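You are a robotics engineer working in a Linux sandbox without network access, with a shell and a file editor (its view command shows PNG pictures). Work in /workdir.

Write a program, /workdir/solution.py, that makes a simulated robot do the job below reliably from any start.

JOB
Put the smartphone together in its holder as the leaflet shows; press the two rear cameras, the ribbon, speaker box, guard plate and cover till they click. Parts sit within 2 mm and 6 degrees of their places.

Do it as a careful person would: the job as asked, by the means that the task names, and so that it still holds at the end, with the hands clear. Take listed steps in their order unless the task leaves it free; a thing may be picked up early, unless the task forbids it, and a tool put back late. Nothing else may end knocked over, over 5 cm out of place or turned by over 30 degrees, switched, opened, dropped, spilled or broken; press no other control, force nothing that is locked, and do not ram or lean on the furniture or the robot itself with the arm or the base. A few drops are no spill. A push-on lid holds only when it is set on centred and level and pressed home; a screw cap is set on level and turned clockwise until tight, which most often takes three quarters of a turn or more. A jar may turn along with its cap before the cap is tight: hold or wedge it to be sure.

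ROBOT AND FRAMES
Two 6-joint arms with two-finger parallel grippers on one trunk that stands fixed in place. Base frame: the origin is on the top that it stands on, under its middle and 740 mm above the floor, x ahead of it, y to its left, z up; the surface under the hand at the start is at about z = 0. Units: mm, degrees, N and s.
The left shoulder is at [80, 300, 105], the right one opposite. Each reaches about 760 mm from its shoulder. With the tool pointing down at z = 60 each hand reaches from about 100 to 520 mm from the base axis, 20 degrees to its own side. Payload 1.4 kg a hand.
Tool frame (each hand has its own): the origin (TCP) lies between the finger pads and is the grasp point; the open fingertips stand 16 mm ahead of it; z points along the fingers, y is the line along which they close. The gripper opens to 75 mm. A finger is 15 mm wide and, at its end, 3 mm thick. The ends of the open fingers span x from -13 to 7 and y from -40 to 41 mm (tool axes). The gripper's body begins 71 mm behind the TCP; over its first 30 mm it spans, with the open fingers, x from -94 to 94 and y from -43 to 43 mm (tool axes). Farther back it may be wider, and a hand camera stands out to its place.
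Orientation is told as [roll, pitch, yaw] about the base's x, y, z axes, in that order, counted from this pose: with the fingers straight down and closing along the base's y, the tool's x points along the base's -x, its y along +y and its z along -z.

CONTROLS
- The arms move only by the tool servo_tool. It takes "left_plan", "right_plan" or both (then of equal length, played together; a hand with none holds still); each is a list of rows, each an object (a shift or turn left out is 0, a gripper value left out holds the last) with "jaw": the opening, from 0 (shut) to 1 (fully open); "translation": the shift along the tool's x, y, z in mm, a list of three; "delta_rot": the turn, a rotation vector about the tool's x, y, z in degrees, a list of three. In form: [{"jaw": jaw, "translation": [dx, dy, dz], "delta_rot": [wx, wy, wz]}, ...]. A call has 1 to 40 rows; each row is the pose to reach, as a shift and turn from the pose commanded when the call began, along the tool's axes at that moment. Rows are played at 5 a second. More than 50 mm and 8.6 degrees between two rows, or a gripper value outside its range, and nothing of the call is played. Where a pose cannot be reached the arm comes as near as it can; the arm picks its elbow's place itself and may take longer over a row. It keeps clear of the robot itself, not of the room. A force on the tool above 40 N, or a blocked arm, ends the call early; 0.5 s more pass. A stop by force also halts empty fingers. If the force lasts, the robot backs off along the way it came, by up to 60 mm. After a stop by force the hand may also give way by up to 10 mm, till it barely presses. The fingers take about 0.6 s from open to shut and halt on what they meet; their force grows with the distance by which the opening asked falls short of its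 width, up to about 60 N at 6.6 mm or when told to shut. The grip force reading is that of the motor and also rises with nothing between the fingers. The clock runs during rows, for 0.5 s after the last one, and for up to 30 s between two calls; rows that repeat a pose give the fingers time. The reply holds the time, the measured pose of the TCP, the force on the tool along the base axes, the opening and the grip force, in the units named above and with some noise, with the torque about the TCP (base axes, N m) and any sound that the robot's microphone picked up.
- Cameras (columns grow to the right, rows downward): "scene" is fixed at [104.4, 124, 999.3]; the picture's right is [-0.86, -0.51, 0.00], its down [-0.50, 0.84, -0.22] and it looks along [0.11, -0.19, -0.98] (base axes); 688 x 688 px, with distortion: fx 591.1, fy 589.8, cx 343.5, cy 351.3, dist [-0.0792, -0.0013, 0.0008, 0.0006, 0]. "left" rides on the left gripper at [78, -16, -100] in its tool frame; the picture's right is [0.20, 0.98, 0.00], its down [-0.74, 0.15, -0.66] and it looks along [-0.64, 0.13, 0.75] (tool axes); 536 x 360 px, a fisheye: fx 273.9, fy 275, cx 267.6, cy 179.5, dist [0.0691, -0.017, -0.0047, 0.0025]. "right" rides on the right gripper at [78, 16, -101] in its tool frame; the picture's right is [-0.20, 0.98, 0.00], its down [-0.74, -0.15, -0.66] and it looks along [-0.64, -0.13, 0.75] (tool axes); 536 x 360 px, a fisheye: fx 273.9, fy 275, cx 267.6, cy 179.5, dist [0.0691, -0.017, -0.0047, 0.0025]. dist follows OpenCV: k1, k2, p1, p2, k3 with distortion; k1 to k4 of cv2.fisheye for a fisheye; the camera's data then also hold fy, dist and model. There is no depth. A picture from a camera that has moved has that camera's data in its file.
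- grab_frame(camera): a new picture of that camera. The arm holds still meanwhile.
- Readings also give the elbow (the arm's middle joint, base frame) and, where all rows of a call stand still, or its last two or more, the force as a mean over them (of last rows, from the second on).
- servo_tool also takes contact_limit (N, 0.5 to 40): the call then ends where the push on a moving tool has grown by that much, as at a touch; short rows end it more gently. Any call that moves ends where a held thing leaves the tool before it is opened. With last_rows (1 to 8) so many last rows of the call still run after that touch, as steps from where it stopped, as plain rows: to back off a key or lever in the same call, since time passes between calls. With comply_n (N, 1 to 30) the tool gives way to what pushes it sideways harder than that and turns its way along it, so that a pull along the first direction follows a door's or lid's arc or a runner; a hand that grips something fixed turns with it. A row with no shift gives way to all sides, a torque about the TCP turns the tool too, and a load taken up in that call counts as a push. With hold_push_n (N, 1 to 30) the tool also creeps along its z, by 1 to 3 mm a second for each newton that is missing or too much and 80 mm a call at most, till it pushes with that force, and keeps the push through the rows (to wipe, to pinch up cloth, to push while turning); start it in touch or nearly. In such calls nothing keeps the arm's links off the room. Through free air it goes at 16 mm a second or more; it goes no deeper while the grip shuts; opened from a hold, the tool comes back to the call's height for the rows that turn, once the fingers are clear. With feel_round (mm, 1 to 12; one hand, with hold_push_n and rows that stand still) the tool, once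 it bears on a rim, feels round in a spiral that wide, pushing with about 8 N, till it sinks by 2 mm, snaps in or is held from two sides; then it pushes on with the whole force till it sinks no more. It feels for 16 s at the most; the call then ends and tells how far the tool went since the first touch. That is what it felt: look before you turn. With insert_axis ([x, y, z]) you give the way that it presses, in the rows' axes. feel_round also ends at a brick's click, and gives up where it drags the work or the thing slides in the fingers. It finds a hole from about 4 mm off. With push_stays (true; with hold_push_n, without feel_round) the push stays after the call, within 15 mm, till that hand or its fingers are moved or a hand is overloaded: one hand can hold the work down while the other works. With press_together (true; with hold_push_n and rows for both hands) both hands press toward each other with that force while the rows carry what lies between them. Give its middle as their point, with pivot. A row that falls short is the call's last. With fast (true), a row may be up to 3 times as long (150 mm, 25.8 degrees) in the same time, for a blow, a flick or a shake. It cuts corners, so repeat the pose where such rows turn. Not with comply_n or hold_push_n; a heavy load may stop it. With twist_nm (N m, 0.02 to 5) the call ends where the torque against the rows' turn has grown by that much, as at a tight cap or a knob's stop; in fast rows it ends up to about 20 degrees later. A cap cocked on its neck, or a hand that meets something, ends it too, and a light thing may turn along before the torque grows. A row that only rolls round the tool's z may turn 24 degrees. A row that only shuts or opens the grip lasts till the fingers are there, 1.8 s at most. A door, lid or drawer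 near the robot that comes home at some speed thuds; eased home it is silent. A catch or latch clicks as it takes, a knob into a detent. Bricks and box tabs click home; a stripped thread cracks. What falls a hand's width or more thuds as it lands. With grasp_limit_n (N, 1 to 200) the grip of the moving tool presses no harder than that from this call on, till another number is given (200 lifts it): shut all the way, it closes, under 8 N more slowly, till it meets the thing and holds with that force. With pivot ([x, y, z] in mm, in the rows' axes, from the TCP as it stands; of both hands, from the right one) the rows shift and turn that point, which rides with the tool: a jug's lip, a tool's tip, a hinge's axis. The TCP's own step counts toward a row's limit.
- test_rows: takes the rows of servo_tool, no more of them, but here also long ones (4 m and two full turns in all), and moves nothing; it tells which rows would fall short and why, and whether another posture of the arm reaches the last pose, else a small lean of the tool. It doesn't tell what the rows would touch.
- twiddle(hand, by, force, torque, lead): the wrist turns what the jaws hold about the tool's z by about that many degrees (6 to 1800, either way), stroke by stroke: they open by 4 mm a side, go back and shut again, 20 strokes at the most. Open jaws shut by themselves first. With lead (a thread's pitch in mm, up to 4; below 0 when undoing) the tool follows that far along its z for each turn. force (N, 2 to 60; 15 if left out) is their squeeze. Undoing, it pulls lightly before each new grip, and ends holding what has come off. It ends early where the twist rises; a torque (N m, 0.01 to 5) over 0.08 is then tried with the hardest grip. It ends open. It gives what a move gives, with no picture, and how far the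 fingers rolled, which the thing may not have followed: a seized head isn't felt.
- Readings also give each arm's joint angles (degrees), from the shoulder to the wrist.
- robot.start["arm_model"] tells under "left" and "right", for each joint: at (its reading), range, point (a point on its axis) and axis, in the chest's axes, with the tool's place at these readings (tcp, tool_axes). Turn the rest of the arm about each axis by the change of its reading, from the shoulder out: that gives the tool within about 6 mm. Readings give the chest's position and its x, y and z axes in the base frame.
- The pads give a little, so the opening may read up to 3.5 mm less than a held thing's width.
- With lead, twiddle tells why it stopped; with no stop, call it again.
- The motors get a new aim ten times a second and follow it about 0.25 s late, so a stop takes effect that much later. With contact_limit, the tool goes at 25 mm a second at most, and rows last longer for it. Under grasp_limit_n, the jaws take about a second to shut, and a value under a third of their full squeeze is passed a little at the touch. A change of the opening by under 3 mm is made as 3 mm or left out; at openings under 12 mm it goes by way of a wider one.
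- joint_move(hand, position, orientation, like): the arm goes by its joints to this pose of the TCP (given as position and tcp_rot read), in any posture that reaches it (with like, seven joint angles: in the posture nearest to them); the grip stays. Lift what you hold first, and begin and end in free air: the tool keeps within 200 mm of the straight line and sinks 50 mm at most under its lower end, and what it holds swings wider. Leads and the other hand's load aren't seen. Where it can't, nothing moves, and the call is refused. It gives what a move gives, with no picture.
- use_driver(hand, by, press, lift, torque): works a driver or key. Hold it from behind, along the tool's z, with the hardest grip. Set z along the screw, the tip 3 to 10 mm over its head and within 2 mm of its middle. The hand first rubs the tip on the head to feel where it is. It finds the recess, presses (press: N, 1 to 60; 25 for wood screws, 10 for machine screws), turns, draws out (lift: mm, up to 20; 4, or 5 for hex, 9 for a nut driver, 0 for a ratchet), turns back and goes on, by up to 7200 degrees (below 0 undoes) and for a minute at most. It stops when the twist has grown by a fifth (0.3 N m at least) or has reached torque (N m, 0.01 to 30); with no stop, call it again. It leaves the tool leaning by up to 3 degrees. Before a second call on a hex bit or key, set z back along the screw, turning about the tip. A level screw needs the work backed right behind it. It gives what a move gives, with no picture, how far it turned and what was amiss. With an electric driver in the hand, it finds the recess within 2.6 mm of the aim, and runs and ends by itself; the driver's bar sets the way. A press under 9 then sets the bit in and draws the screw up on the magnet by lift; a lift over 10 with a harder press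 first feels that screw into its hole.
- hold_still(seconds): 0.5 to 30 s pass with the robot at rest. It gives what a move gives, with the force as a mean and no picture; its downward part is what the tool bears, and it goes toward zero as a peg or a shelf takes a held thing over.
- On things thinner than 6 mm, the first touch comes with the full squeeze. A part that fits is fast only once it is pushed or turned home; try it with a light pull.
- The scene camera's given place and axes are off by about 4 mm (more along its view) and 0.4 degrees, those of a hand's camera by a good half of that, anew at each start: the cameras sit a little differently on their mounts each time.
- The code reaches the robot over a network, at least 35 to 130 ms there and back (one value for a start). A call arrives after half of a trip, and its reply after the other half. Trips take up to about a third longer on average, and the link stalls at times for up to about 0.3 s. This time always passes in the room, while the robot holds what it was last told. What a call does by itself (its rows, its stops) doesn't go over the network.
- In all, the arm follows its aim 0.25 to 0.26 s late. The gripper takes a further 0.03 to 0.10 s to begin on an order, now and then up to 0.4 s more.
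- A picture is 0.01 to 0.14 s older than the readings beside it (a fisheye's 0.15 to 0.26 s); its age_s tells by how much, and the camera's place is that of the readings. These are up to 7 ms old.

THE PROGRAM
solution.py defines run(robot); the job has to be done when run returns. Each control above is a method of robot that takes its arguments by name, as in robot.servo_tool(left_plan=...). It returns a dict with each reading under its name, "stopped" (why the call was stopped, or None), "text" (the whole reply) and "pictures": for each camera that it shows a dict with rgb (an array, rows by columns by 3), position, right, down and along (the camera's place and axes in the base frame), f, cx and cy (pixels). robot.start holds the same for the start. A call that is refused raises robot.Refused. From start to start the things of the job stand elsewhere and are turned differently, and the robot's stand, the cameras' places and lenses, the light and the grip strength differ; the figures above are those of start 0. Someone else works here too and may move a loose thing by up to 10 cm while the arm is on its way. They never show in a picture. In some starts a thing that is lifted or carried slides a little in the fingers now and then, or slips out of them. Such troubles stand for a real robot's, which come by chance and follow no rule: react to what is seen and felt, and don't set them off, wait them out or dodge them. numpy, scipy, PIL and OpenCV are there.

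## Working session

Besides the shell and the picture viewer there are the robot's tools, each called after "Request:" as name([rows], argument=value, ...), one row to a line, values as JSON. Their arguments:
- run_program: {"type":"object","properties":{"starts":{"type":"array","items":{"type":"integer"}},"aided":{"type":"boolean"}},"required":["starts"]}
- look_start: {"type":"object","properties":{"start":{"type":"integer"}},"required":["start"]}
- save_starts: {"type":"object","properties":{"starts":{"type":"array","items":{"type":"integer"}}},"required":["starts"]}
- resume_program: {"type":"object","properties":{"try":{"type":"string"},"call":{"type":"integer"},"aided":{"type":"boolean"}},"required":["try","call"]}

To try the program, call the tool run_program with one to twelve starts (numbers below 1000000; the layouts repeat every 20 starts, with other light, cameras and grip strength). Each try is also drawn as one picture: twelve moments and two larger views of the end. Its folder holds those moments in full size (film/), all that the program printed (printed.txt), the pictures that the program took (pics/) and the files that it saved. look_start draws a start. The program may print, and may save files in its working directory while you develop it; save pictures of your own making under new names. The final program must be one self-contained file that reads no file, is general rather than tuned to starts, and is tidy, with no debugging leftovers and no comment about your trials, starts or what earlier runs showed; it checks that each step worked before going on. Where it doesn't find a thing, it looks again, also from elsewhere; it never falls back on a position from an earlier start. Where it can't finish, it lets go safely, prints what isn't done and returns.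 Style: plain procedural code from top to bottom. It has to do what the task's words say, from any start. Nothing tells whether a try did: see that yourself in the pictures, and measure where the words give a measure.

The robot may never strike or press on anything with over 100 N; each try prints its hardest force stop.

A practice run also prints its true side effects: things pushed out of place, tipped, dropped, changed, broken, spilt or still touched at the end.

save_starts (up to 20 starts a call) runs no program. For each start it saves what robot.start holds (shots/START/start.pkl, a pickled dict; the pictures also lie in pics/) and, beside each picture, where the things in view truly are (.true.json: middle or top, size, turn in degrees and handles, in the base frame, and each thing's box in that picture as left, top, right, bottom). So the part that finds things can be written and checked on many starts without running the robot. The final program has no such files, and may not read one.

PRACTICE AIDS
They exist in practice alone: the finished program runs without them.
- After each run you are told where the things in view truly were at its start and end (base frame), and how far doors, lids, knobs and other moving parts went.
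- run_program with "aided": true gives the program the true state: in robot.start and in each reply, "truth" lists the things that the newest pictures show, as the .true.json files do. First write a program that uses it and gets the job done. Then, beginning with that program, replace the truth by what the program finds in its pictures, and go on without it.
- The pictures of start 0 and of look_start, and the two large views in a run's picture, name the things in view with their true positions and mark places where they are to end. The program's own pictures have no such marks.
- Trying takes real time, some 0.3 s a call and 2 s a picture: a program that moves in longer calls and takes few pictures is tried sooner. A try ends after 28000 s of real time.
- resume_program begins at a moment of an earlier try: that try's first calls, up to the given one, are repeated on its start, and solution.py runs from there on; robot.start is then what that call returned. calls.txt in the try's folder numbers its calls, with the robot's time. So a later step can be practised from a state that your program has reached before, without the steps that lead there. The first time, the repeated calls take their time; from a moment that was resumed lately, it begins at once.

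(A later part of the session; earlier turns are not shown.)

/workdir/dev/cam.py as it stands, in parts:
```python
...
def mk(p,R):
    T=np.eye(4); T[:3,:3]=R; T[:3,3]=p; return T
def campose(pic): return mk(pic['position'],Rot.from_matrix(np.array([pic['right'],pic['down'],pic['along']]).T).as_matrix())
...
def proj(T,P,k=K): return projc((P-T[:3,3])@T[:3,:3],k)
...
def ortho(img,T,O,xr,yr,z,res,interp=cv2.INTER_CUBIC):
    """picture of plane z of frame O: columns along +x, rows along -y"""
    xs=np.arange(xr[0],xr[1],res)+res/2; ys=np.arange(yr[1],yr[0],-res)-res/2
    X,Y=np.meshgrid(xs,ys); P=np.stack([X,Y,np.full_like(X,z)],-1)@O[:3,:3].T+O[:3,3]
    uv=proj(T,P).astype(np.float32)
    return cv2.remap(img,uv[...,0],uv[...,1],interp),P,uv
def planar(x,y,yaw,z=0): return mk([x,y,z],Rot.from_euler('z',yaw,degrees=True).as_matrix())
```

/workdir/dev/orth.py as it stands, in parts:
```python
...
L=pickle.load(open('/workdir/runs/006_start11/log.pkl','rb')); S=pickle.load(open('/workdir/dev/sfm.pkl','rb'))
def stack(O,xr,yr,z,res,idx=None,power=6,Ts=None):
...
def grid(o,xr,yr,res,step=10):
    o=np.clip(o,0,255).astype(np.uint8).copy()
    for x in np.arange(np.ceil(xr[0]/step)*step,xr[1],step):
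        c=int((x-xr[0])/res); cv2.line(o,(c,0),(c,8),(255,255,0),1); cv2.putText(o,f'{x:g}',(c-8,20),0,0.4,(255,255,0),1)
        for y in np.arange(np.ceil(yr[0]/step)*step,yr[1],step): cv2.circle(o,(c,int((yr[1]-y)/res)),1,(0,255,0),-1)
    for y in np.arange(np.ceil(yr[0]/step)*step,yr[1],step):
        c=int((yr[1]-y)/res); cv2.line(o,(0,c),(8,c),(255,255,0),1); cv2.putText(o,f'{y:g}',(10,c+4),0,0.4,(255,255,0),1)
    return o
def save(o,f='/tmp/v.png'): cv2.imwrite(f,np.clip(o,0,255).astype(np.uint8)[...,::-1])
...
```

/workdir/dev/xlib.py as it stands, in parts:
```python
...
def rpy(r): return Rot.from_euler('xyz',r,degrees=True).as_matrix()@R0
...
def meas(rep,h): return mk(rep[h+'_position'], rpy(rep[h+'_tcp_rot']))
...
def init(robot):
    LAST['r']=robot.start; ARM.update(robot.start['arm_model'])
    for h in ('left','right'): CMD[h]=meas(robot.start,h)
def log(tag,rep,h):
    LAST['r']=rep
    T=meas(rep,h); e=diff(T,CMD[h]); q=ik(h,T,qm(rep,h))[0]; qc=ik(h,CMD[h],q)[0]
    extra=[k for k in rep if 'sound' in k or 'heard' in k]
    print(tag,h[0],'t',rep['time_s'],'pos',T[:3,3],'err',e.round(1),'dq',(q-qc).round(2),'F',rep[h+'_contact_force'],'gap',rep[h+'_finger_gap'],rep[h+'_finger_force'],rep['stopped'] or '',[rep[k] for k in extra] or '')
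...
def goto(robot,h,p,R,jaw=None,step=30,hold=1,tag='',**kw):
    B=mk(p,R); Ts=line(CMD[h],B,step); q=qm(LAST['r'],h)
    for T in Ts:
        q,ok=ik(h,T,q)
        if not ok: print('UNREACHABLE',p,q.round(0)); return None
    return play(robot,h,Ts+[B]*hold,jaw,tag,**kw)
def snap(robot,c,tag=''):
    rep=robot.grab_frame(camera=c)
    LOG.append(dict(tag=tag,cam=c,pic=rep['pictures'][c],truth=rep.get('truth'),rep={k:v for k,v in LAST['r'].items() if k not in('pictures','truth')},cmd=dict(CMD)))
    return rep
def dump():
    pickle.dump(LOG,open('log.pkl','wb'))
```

View /tmp/v.png

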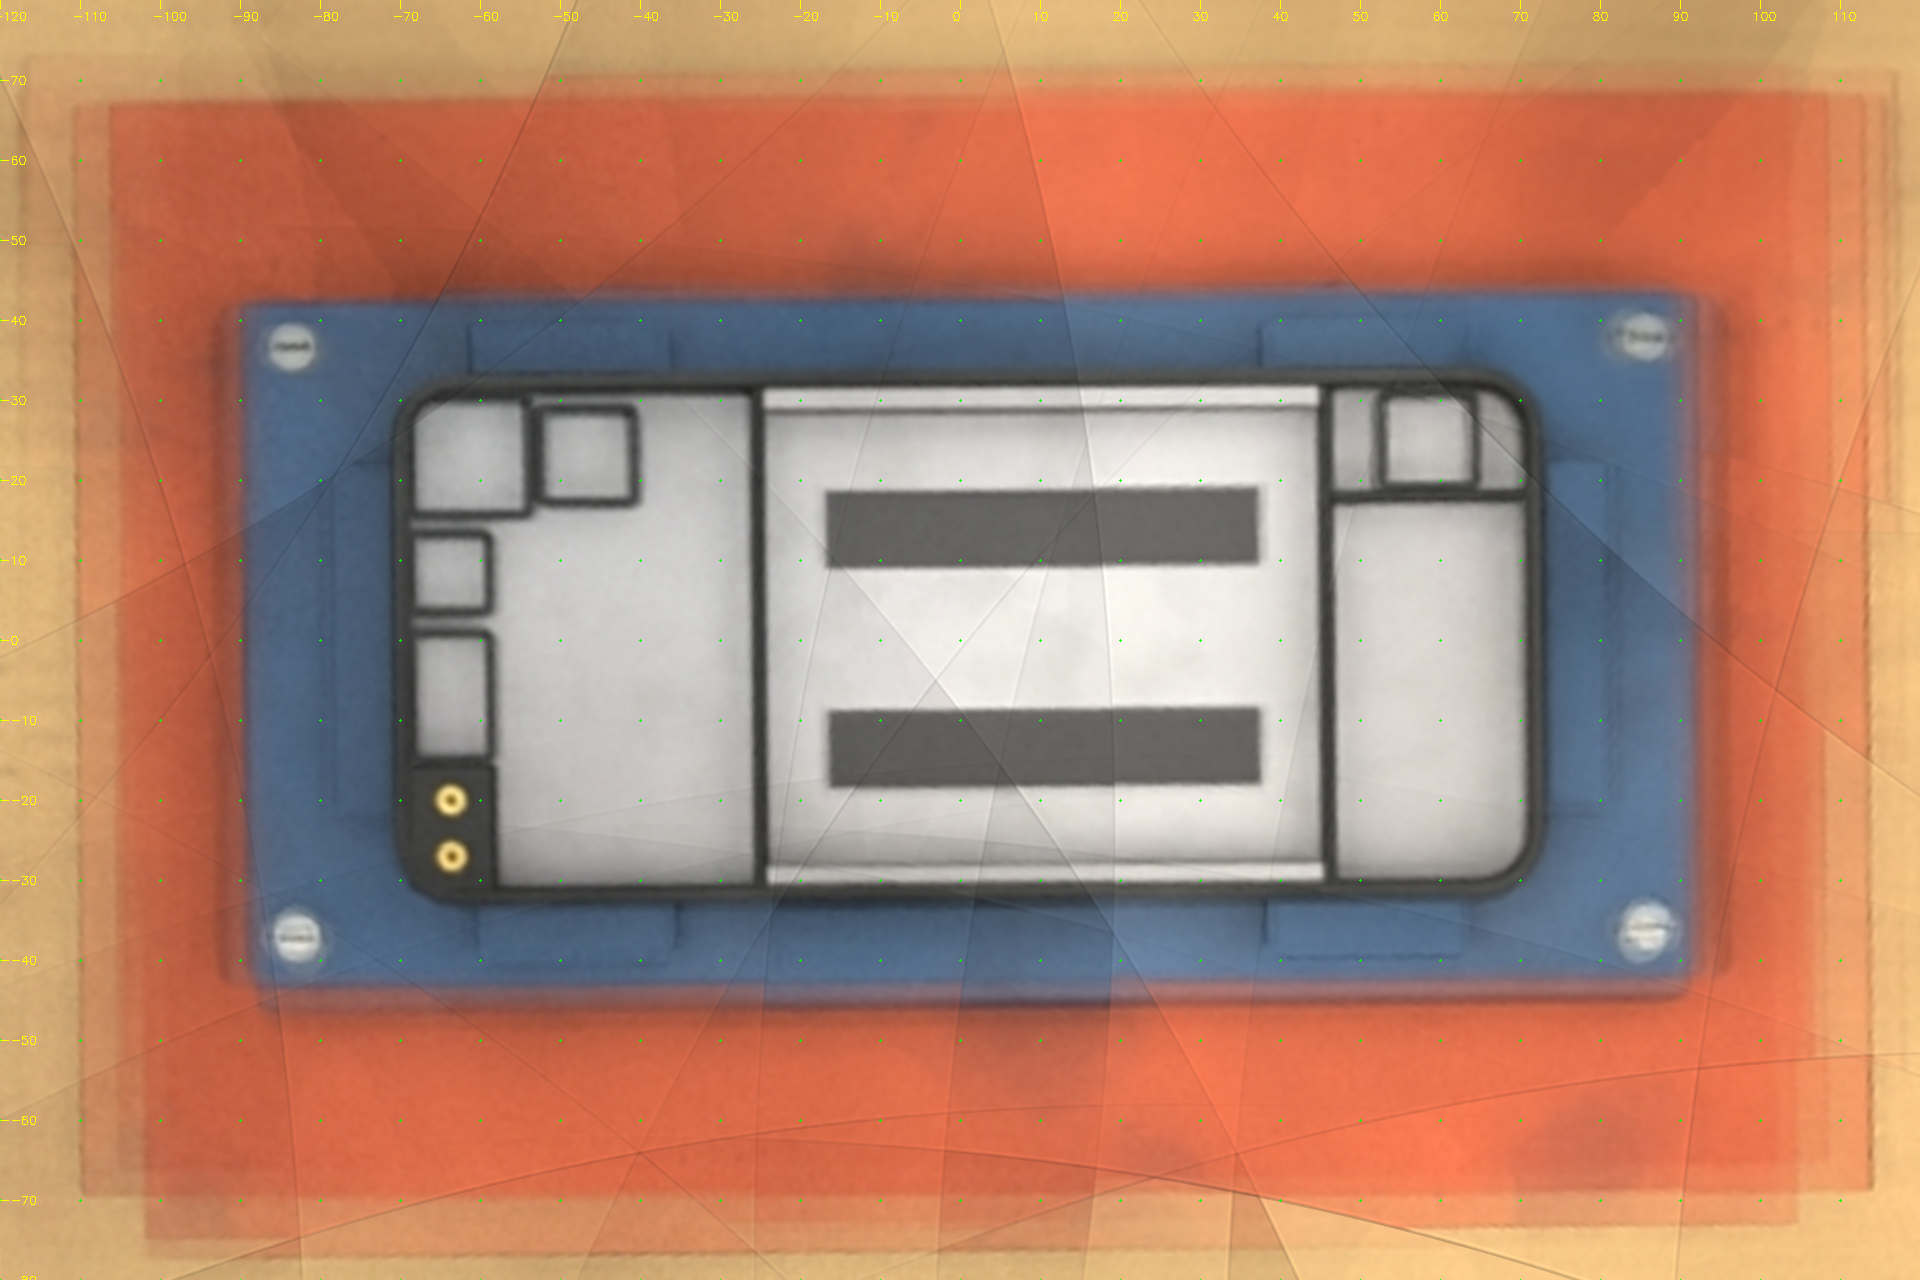

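```bash
cd /workdir; cat > /tmp/a.py <<'E'
import sys; sys.path.insert(0,'/workdir/dev')
from orth import *
O=planar(611,26,-86)@mk([0,-96,0],Rot.from_euler('x',63,degrees=True).as_matrix())
xr,yr=(-215,215),(-5,300); res=0.45
vs=[]
for i,l in enumerate(L):
    if l['tag']!='leaflet': continue
    T=campose(l['pic']); o,P,uv=ortho(l['pic']['rgb'],T,O,xr,yr,0,res)
    m=cv2.remap(S['masks'][l['cam']].astype(np.float32),uv[...,0],uv[...,1],cv2.INTER_LINEAR)
    d=T[:3,3]-P; r=np.linalg.norm(d,axis=-1); w=m*((d@O[:3,2]/r)*200/r)**6
    vs.append((o,m,w.astype(np.float32),i))
sift=cv2.SIFT_create(); F=[sift.detectAndCompute(cv2.cvtColor(o,cv2.COLOR_RGB2GRAY),cv2.erode((m>.99).astype(np.uint8),np.ones((9,9)))) for o,m,w,i in vs]
ref=5; kp=np.array([k.pt for k in F[ref][0]]); de=F[ref][1]; Hs={ref:np.eye(3)}
for _ in range(2):
  for k in range(len(vs)):
    if k in Hs: continue
    p=np.array([a.pt for a in F[k][0]])
    ms=[a for a,b in cv2.BFMatcher().knnMatch(F[k][1],de,k=2) if a.distance<.85*b.distance and np.linalg.norm(p[a.queryIdx]-kp[a.trainIdx])<50]
    if len(ms)<20: continue
    H,inl=cv2.findHomography(p[[m.queryIdx for m in ms]],kp[[m.trainIdx for m in ms]],cv2.RANSAC,1.5)
    if inl.sum()<25: continue
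    Hs[k]=H; kp=np.r_[kp,cv2.perspectiveTransform(p[None],H)[0]]; de=np.r_[de,F[k][1]]
print(Hs.keys())
acc=0;wt=0; Z=np.diag([2,2,1.]); sz=(vs[0][0].shape[1]*2,vs[0][0].shape[0]*2)
for k,H in Hs.items():
    o=cv2.warpPerspective(vs[k][0],Z@H,sz,flags=cv2.INTER_CUBIC).astype(float); w=cv2.warpPerspective(vs[k][2],Z@H,sz)**2
    acc=acc+o*w[...,None]; wt=wt+w
o=acc/(wt[...,None]+1e-20); o=o+1.0*(o-cv2.GaussianBlur(o,(0,0),3))
save(o[:int(o.shape[0]*0.78)]*1.15)
E
python3 /tmp/a.py
```

```text
dict_keys([5, 0, 1, 2, 3, 4, 6, 7, 8, 9, 10, 11, 12, 13, 14, 15])
```

View /tmp/v.png

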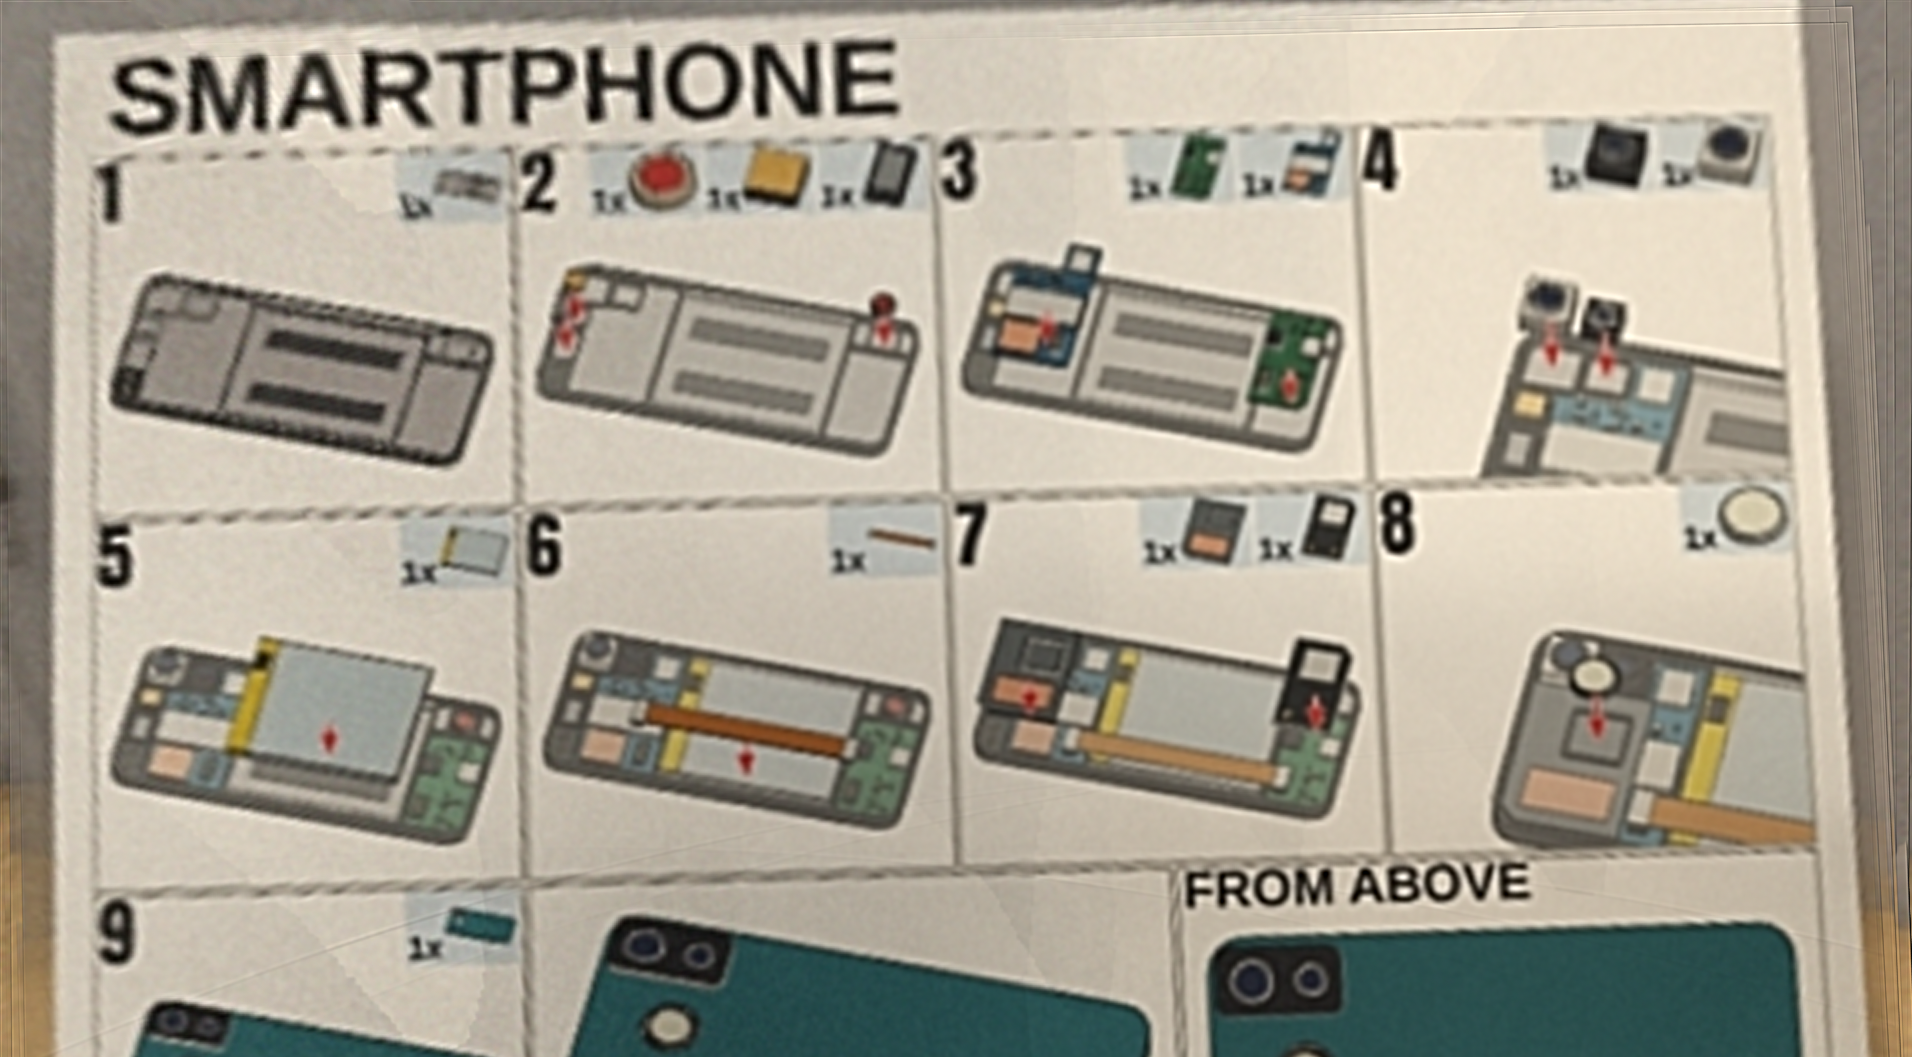

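```bash
cd /workdir; cat > /tmp/a.py <<'E'
import sys; sys.path.insert(0,'/workdir/dev')
from orth import *
TR={t['name']:t for l in L for t in l['truth']}
def best(n,hx,hy,zs,res):
    t=TR[n]; O=planar(t['centre'][0],t['centre'][1],t['yaw'])
    idx=[i for i,l in enumerate(L) if l['tag']!='leaflet' and np.linalg.norm(S['T'][i][:3,3]-t['centre'])<230]
    out=[]
    for z in zs:
        o=stack(O,(-hx,hx),(-hy,hy),z,0.25,idx,power=3); g=cv2.Laplacian(cv2.GaussianBlur(o,(0,0),1),cv2.CV_64F); out.append((g**2).mean())
    z=zs[int(np.argmax(out))]; print(n,z)
    o=stack(O,(-hx,hx),(-hy,hy),z,res,idx,power=5); o=o+0.8*(o-cv2.GaussianBlur(o,(0,0),4))
    return grid(255*(np.clip(o,0,255)/200)**0.8,(-hx,hx),(-hy,hy),res,5 if hx<30 else 10)
zs=np.arange(9,20,0.5); W=np.zeros((1500,2000,3),np.uint8)
def put(o,x,y): W[y:y+o.shape[0],x:x+o.shape[1]]=o
put(best('motherboard',22,36,zs,0.1),0,0); put(best('guard plate',22,28,zs,0.1),440,0); put(best('socket board',17,28,zs,0.1),880,0); put(best('speaker box',17,28,zs,0.1),1220,0)
put(best('link ribbon',50,10,zs,0.1),440,560); put(best('pouch battery',40,33,zs,0.1),0,800)
x=800;y=800
for k,n in enumerate(('ear speaker','selfie camera','coin motor','finger reader','large camera','small camera')):
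    put(best(n,12,12,zs,0.08),800+300*(k%3),800+300*(k//3))
save(W[:1460,:1700])
E
python3 /tmp/a.py
```

```text
motherboard 10.5
guard plate 10.0
socket board 9.5
speaker box 10.0
link ribbon 9.0
pouch battery 12.0
ear speaker 12.0
selfie camera 11.0
coin motor 9.5
finger reader 11.0
large camera 16.5
small camera 11.5
```

View /tmp/v.png

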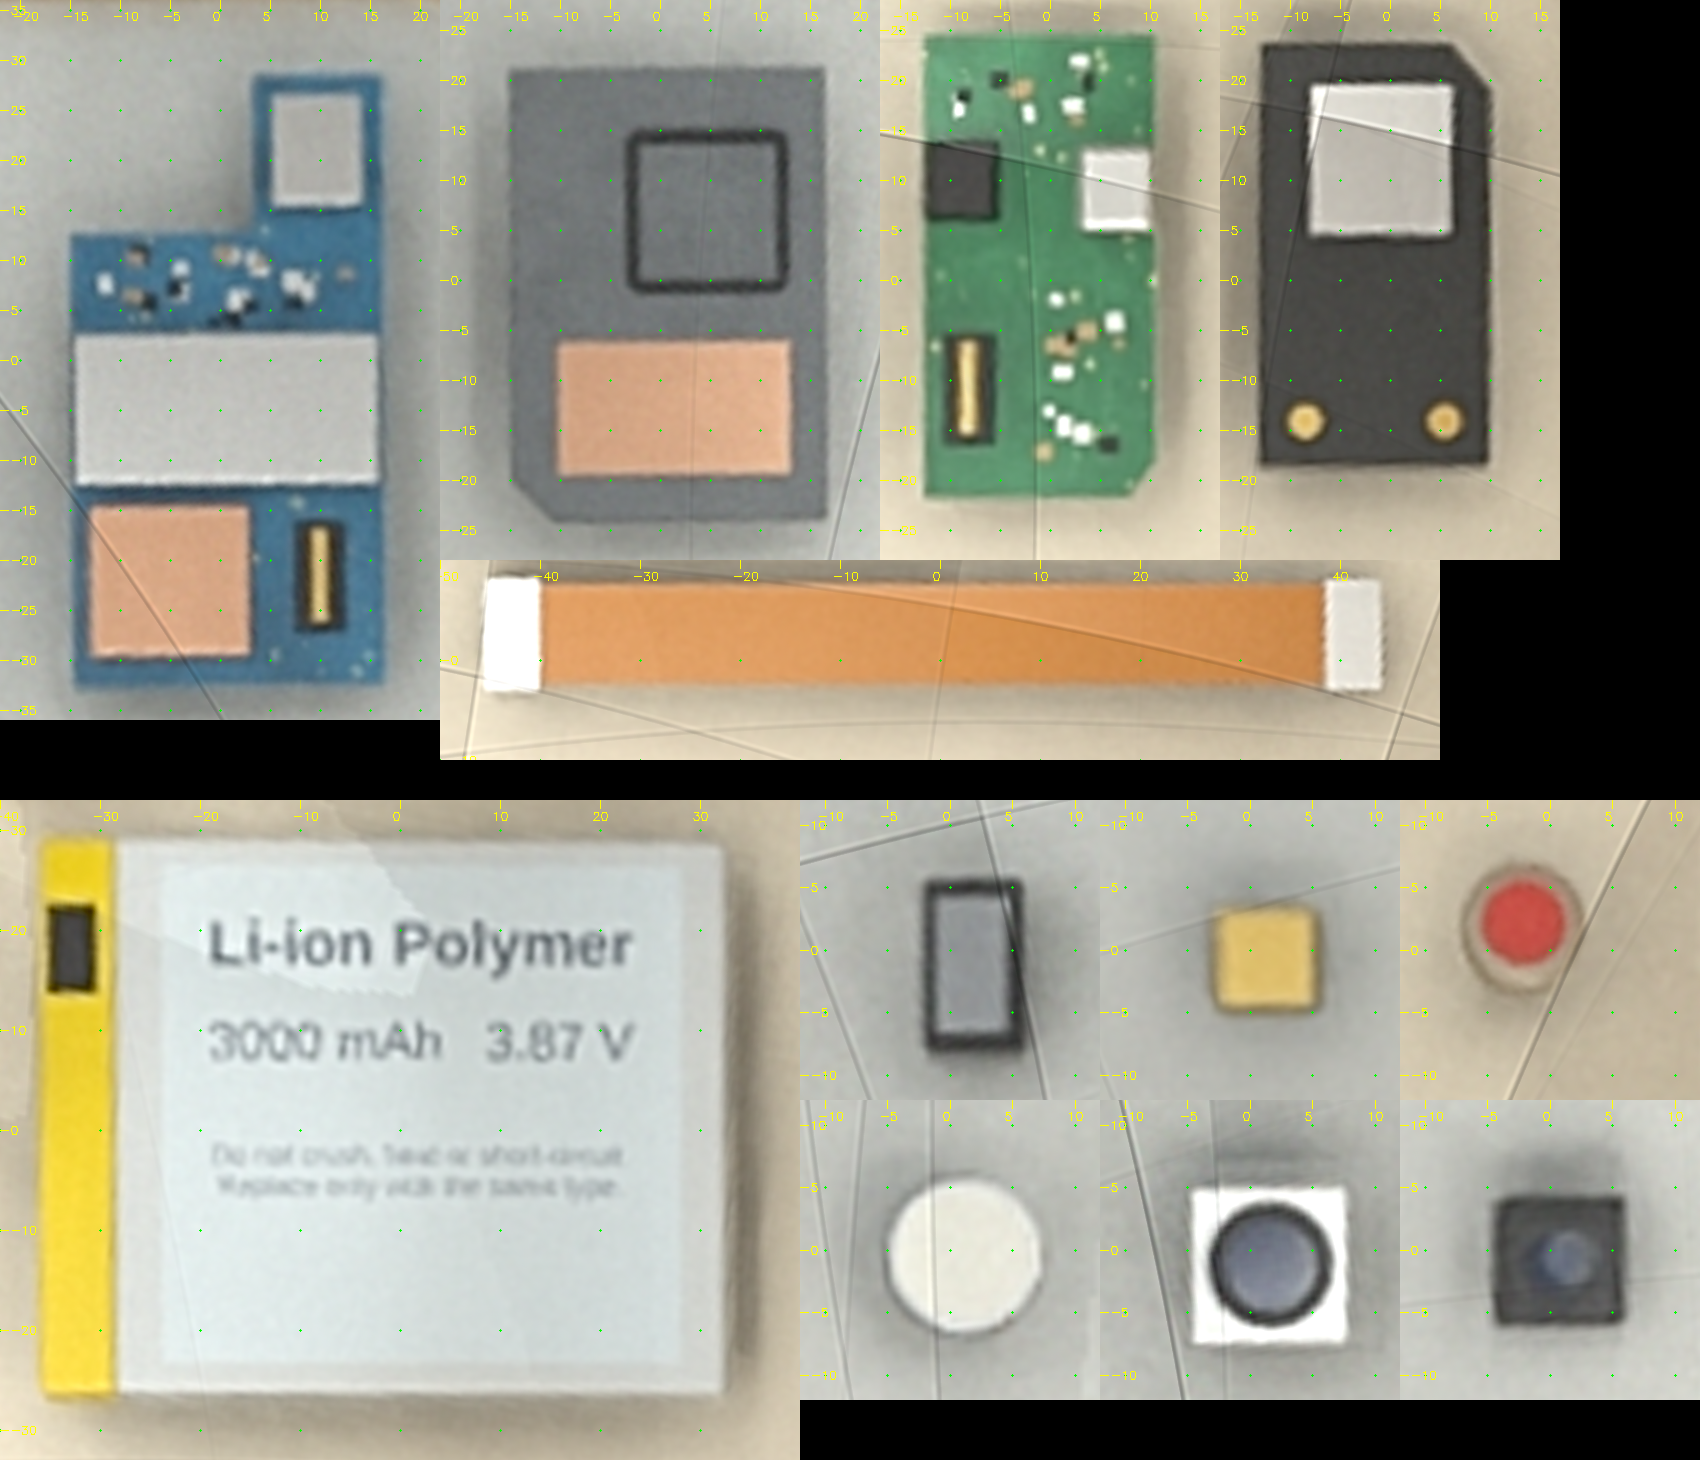

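```bash
cd /workdir; cat > dev/zoom.py <<'E'
import sys; sys.path.insert(0,'/workdir/dev')
from cam import *
def view(img,T,P,half,n=400,up=(0,0,1.),gain=1.0):
    """virtual pinhole zoom on point P, half-width in mm"""
    z=np.array(P,float)-T[:3,3]; r=np.linalg.norm(z); z/=r; x=np.cross(z,up); x/=np.linalg.norm(x); y=np.cross(z,x)
    hw,hh=(half,half) if np.isscalar(half) else half
    u,v=np.meshgrid(np.linspace(-hw,hw,int(n*hw/hh)),np.linspace(-hh,hh,n))
    W=np.array(P)+u[...,None]*x+v[...,None]*y
    uv=proj(T,W).astype(np.float32)
    o=cv2.remap(img,uv[...,0],uv[...,1],cv2.INTER_CUBIC)
    return np.clip(255*(o*gain/255.)**0.75,0,255).astype(np.uint8)
def tile(ims,cols):
    h=max(i.shape[0] for i in ims); w=max(i.shape[1] for i in ims); W=np.zeros((h*((len(ims)+cols-1)//cols),w*cols,3),np.uint8)
    for k,i in enumerate(ims): W[h*(k//cols):h*(k//cols)+i.shape[0],w*(k%cols):w*(k%cols)+i.shape[1]]=i
    return W
E
cat > /tmp/a.py <<'E'
import sys; sys.path.insert(0,'/workdir/dev')
from orth import *; from zoom import *
TR={t['name']:t for l in L for t in l['truth']}
def pick(P,half,want=40,az=None):
    b=[]
    for i,l in enumerate(L):
        if l['tag']=='leaflet': continue
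        T=S['T'][i]; d=T[:3,3]-P; r=np.linalg.norm(d); el=np.degrees(np.arcsin(d[2]/r)); uv=proj(T,np.array(P)+np.array([[0,0,0],[1,1,0],[1,-1,0],[-1,1,0],[-1,-1,0]])*half*0.5).astype(int)
        if (uv<0).any() or (uv>=[536,360]).any() or not S['masks'][l['cam']][uv[:,1],uv[:,0]].all(): continue
        s=r+abs(el-want)*6
        if az is not None: s+=abs((np.degrees(np.arctan2(d[1],d[0]))-az+180)%360-180)*2
        b.append((s,i))
    i=min(b)[1]; return view(L[i]['pic']['rgb'],S['T'][i],P,half,330,gain=1.2)
ims=[pick(np.array(TR[n]['centre'])-[0,0,3],h) for n,h in (('ear speaker',15),('selfie camera',15),('coin motor',15),('finger reader',15),('large camera',15),('small camera',15),('motherboard',30),('guard plate',30),('socket board',27),('speaker box',27),('pouch battery',40))]
O=planar(266,-275,-107)
ims.append(pick((O@[-40,0,8,1])[:3],18))
O=planar(293,-40,-90)
for p,az in (((-58,18,11),180),((-58,18,11),-90),((-60,-12,11),-90),((58,22,11),180),((58,22,11),90),((-25,25,11),180)): ims.append(pick((O@np.r_[p,1])[:3],22,45,az))
save(tile(ims,6))
E
python3 /tmp/a.py
```

```text
(no output)
```

View /tmp/v.png

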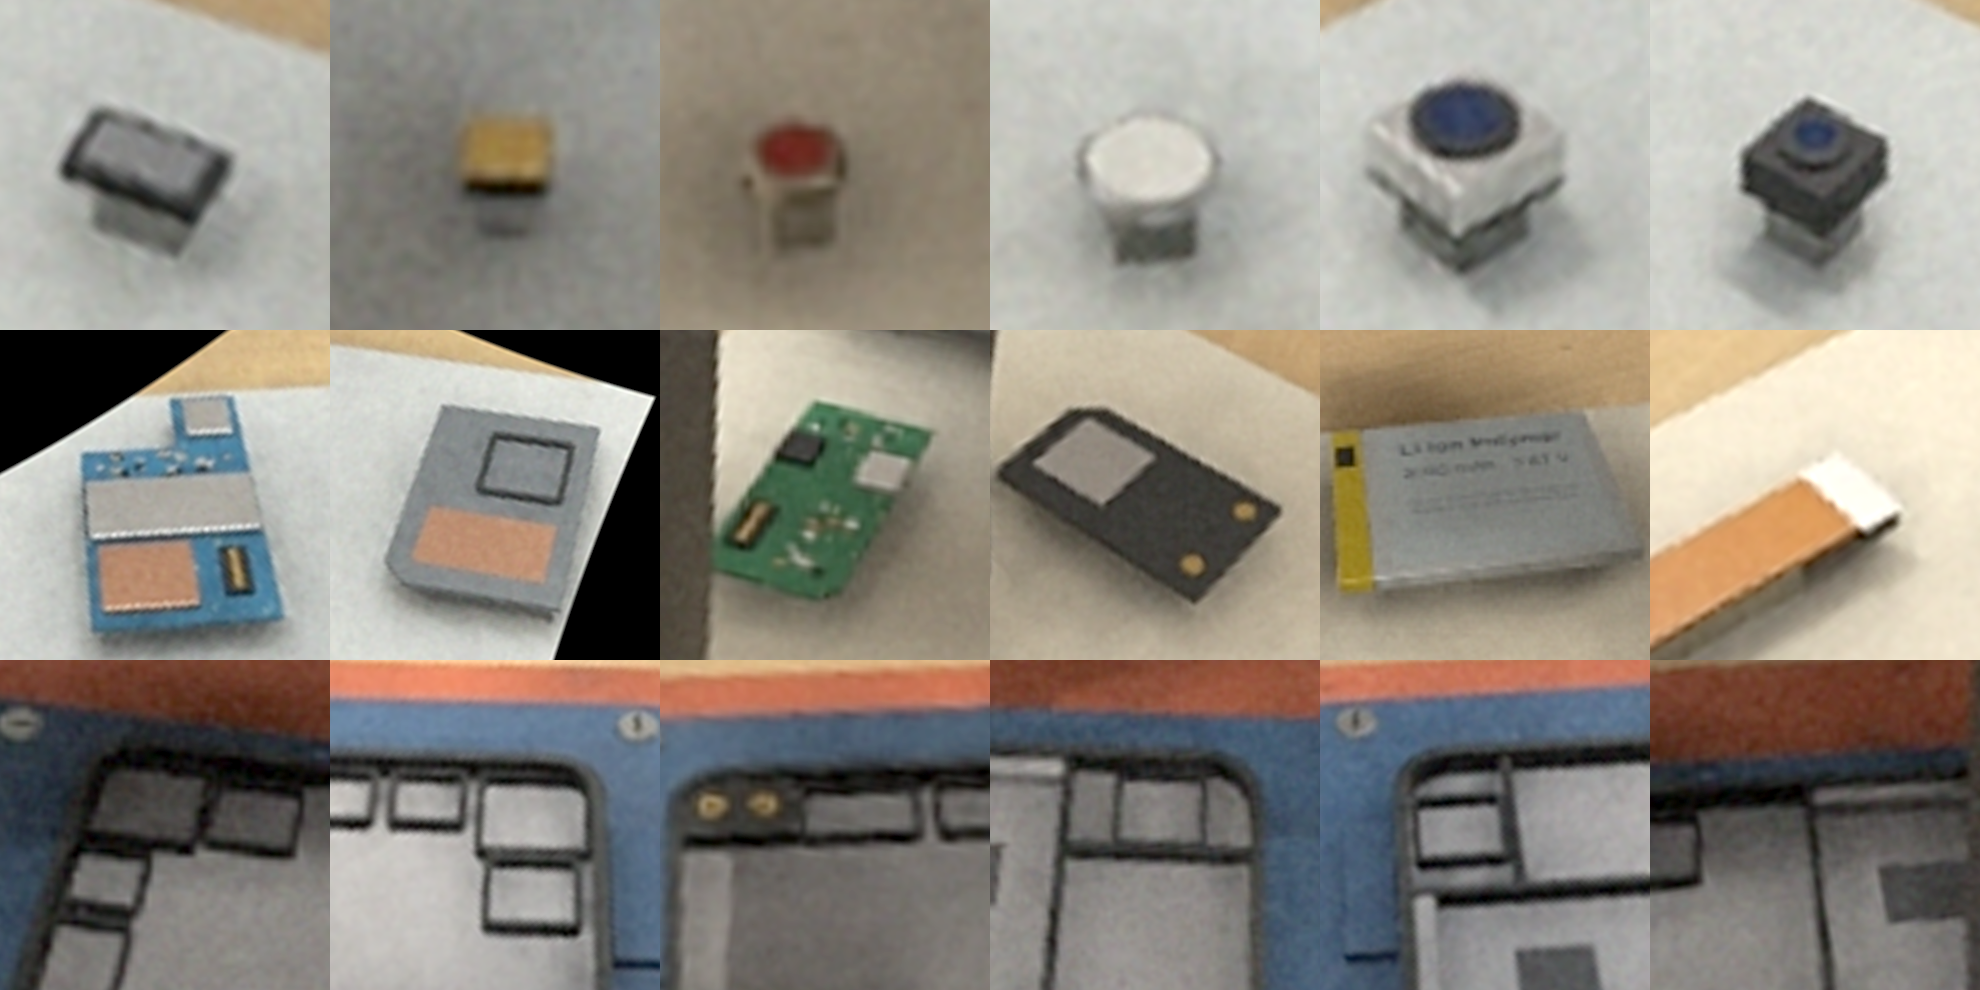

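```bash
cd /workdir; cat > dev/e5.py <<'E'
def run(robot):
    init(robot)
    def look(h,p,r,tag,jaw=None,cams=None):
        if goto(robot,h,p,rpy(r),hold=3,jaw=jaw) is not None:
            for c in cams or [h]: snap(robot,c,tag)
    for h,p in (('left',[270,220,50]),('right',[290,-300,50])):
        goto(robot,h,[p[0],p[1],110],rpy([0,0,0]))
        for j in (1,.8,.6,.4,.25,.15,.1,0): look(h,p,[0,0,0],'jaw',j)
        goto(robot,h,[p[0],p[1],110],rpy([0,0,0]),jaw=1)
    # right hand is looked at by the left camera
    look('right',[300,-70,120],[0,0,0],'other',0.3)
    look('left',[300,130,100],[0,0,-90],'other',1)
    look('left',[300,100,100],[-25,0,-90],'other',1)
    goto(robot,'left',[300,140,100],rpy([0,0,-90]))
    goto(robot,'left',[300,120,120],rpy([0,-30,-90]))
    for y in (100,70,45):
        look('left',[300,y,130],[0,-30,-90],'other',1)
    for a in (30,60,90):
        look('left',[300,60,130],[0,-30,-90],'other',1)
        look('right',[300,-70,120],[0,0,-a],'other',0.3,['left'])
    look('right',[300,-70,120],[0,0,-90],'other',0,['left'])
    look('right',[300,-70,120],[0,0,0],'other',0,['left'])
    dump()
E
cat dev/xlib.py dev/e5.py > solution.py
```

```text
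(no output)
```

Request:
run_program(starts=[11], aided=true)

```text
start 11: the program ran to its end; ended at 58 s after 60 calls; force stops 0; side effects: none; picture: runs/007_start11/film.png
truly, at the start (base frame, mm): ear speaker middle [291.0, 276.0, 13.0], turned -88.0 degrees; selfie camera middle [293.0, 221.0, 13.0], turned -88.0 degrees; coin motor middle [398.0, -371.0, 13.0], turned -107.0 degrees; motherboard middle [378.0, 266.0, 12.0], turned -88.0 degrees; socket board middle [345.0, -256.0, 13.0], turned -107.0 degrees; pouch battery middle [423.0, -291.0, 13.0], turned -107.0 degrees; finger reader middle [295.0, 166.0, 12.0], turned -88.0 degrees; large camera middle [227.0, 258.0, 15.0], turned -88.0 degrees; small camera middle [230.0, 183.0, 14.0], turned -88.0 degrees; link ribbon middle [266.0, -275.0, 10.0], turned -107.0 degrees; speaker box middle [321.0, -332.0, 12.0], turned -107.0 degrees; guard plate middle [378.0, 186.0, 12.0], turned -88.0 degrees; rear cover middle [436.0, -27.0, 4.0], turned -97.0 degrees; large parts rest middle [347.0, -301.0, 6.0], turned -107.0 degrees; green slim plug middle [395.0, 406.0, 4.0], turned -90.0 degrees; small parts rest middle [308.0, 221.0, 6.0], turned -88.0 degrees
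truly, at the end (base frame, mm): selfie camera middle [293.0, 221.0, 13.0], turned -88.0 degrees; coin motor middle [398.0, -371.0, 13.0], turned -107.0 degrees; motherboard middle [378.0, 266.0, 12.0], turned -88.0 degrees; socket board middle [345.0, -256.0, 13.0], turned -107.0 degrees; pouch battery middle [423.0, -291.0, 13.0], turned -107.0 degrees; finger reader middle [295.0, 166.0, 12.0], turned -88.0 degrees; large camera middle [227.0, 258.0, 15.0], turned -88.0 degrees; small camera middle [230.0, 183.0, 14.0], turned -88.0 degrees; link ribbon middle [266.0, -275.0, 10.0], turned -107.0 degrees; speaker box middle [321.0, -332.0, 12.0], turned -107.0 degrees; guard plate middle [378.0, 186.0, 12.0], turned -88.0 degrees; rear cover middle [436.0, -27.0, 4.0], turned -97.0 degrees; smartphone frame middle [293.0, -40.0, 12.0], turned -90.0 degrees; small parts rest middle [308.0, 221.0, 6.0], turned -88.0 degrees; large parts rest middle [347.0, -301.0, 6.0], turned -107.0 degrees; smartphone leaflet middle [611.0, 26.0, 133.0], turned -86.0 degrees
-296.1   53.2] err [ 1.3  3.9  3.2  0.5 -0.4 -0.2] dq [ 0.48 -0.32 -0.5   0.41 -0.5   0.68] F [-0.2, 0.1, 2.2] gap 6.7 0.0  
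 r t 30.4 pos [ 291.3 -296.1   53.2] err [ 1.3  3.9  3.2  0.5 -0.4 -0.2] dq [ 0.48 -0.32 -0.5   0.41 -0.5   0.68] F [-0.1, -0.6, 0.0] gap 0.0 40.4  
 r t 31.7 pos [ 291.7 -296.5  104.8] err [ 1.7  3.5 -5.2  0.3  0.6 -0.2] dq [ 0.51  1.02  0.26 -0.68 -0.31  0.71] F [-0.1, 1.0, -1.4] gap 75.0 0.1  
 r t 34.5 pos [298.5 -70.6 121.7] err [-1.5 -0.6  1.7  0.6 -0.1  0.5] dq [-0.06 -0.73  0.6  -0.32 -0.41 -0.56] F [-5.8, -5.0, -2.9] gap 22.5 0.2  
 l t 38.3 pos [296.1 134.8 100.5] err [-3.9  4.8  0.5  0.1  0.8  0.9] dq [-0.51 -0.62  0.65  0.63 -0.46  0.39] F [-4.1, 5.4, -1.5] gap 74.8 0.0  
UNREACHABLE [300, 100, 100] [ 39.  28.  78.  89.  78. -53.]
 l t 39.4 pos [299.4 136.9 100.6] err [-0.6 -3.1  0.6 -0.1  0.6  0.4] dq [ 0.22  0.73 -1.01  0.67 -0.47  0.61] F [2.8, -3.1, 1.1] gap 74.8 0.0  
 l t 41.2 pos [300.1 120.5 118.1] err [ 0.1  0.5 -1.9  1.3  0.6  0.4] dq [ 0.42  0.92 -0.72  0.73  1.    0.59] F [4.2, -4.2, 2.8] gap 74.8 0.1  
 l t 42.5 pos [296.7 102.3 129.6] err [-3.3  2.3 -0.4 -0.1  0.  -0.4] dq [-0.11 -0.81  0.87  0.1  -0.23 -0.51] F [-4.6, 2.5, -2.9] gap 74.8 0.0  
 l t 44.0 pos [295.3  72.7 129.5] err [-4.7  2.7 -0.5  0.1  0.8 -0.4] dq [-0.12 -0.45  0.48  0.83 -0.56 -0.45] F [-4.8, 3.7, -2.7] gap 74.8 0.0  
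 l t 45.5 pos [297.   47.7 129.9] err [-3.   2.7 -0.1  0.1  0.7 -0.4] dq [-0.25 -0.25  0.2   0.84 -0.58 -0.51] F [-4.0, 4.5, -3.0] gap 74.8 0.0  
 l t 46.9 pos [302.6  55.3 127.9] err [ 2.6 -4.7 -2.1  0.4  0.5  0.1] dq [ 0.36  1.61 -1.35  0.21  0.14  0.48] F [5.0, -4.8, 2.5] gap 74.8 0.1  
 r t 49.2 pos [298.3 -68.8 115.9] err [-1.7  1.2 -4.1 -0.5  1.3  1.4] dq [ 0.22  1.38 -0.71  0.7  -0.37 -1.19] F [4.9, 3.9, 3.2] gap 22.5 0.0  
 l t 50.7 pos [302.8  56.2 127.7] err [ 2.8 -3.8 -2.3  0.4  0.4  0.2] dq [ 0.25  1.47 -1.14  0.11  0.17  0.39] F [4.1, -3.5, 2.3] gap 74.5 0.0  
 r t 53.0 pos [276.8 -84.5 118.5] err [-23.2 -14.5  -1.5  -3.3   4.6   7.4] dq [ 0.48  0.41  0.06  5.12  0.27 -6.9 ] F [0.2, -0.9, 1.9] gap 22.5 0.0  
 l t 54.4 pos [318.2  66.6 127.3] err [18.2  6.6 -2.7  1.5 -1.9  2.5] dq [-1.52  1.43 -1.07 -0.93  2.56  0.08] F [8.3, 2.1, 1.7] gap 74.1 0.0  
UNREACHABLE [300, -70, 120] [ 37.   8.  98.  75.  90. 121.]
UNREACHABLE [300, -70, 120] [ 37.   8.  98.  75.  90. 121.]
 r t 57.5 pos [300.7 -72.7 121.5] err [ 0.7 -2.7  1.5 -0.1 -0.7 -0.8] dq [-0.24 -0.81  0.65 -0.31  0.52  0.56] F [-4.7, -5.1, -1.8] gap 0.0 36.1
```

```bash
cd /workdir; cat > /tmp/a.py <<'E'
import sys; sys.path.insert(0,'/workdir/dev')
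from cam import *; from zoom import *; from xlib import meas
L=pickle.load(open('runs/007_start11/log.pkl','rb'))
ims=[]
for k in (0,4,5,7,8,13):
    l=L[k]; T=campose(l['pic']); H=meas(l['rep'],l['cam']); g=l['rep'][l['cam']+'_finger_gap']; print(g)
    ims.append(view(l['pic']['rgb'],T,(H@[0,(37 if g>70 else 0),4,1])[:3],20,400,gain=1.5))
for l in L[16:]:
    T=campose(l['pic']); H=meas(l['rep'],'right'); ims.append(view(l['pic']['rgb'],T,(H@[0,0,-15,1])[:3],45,400,gain=1.5))
cv2.imwrite('/tmp/v.png',tile(ims[:15],5)[...,::-1])
E
python3 /tmp/a.py
```

```text
75.0
18.9
10.9
0.0
75.0
10.9
```

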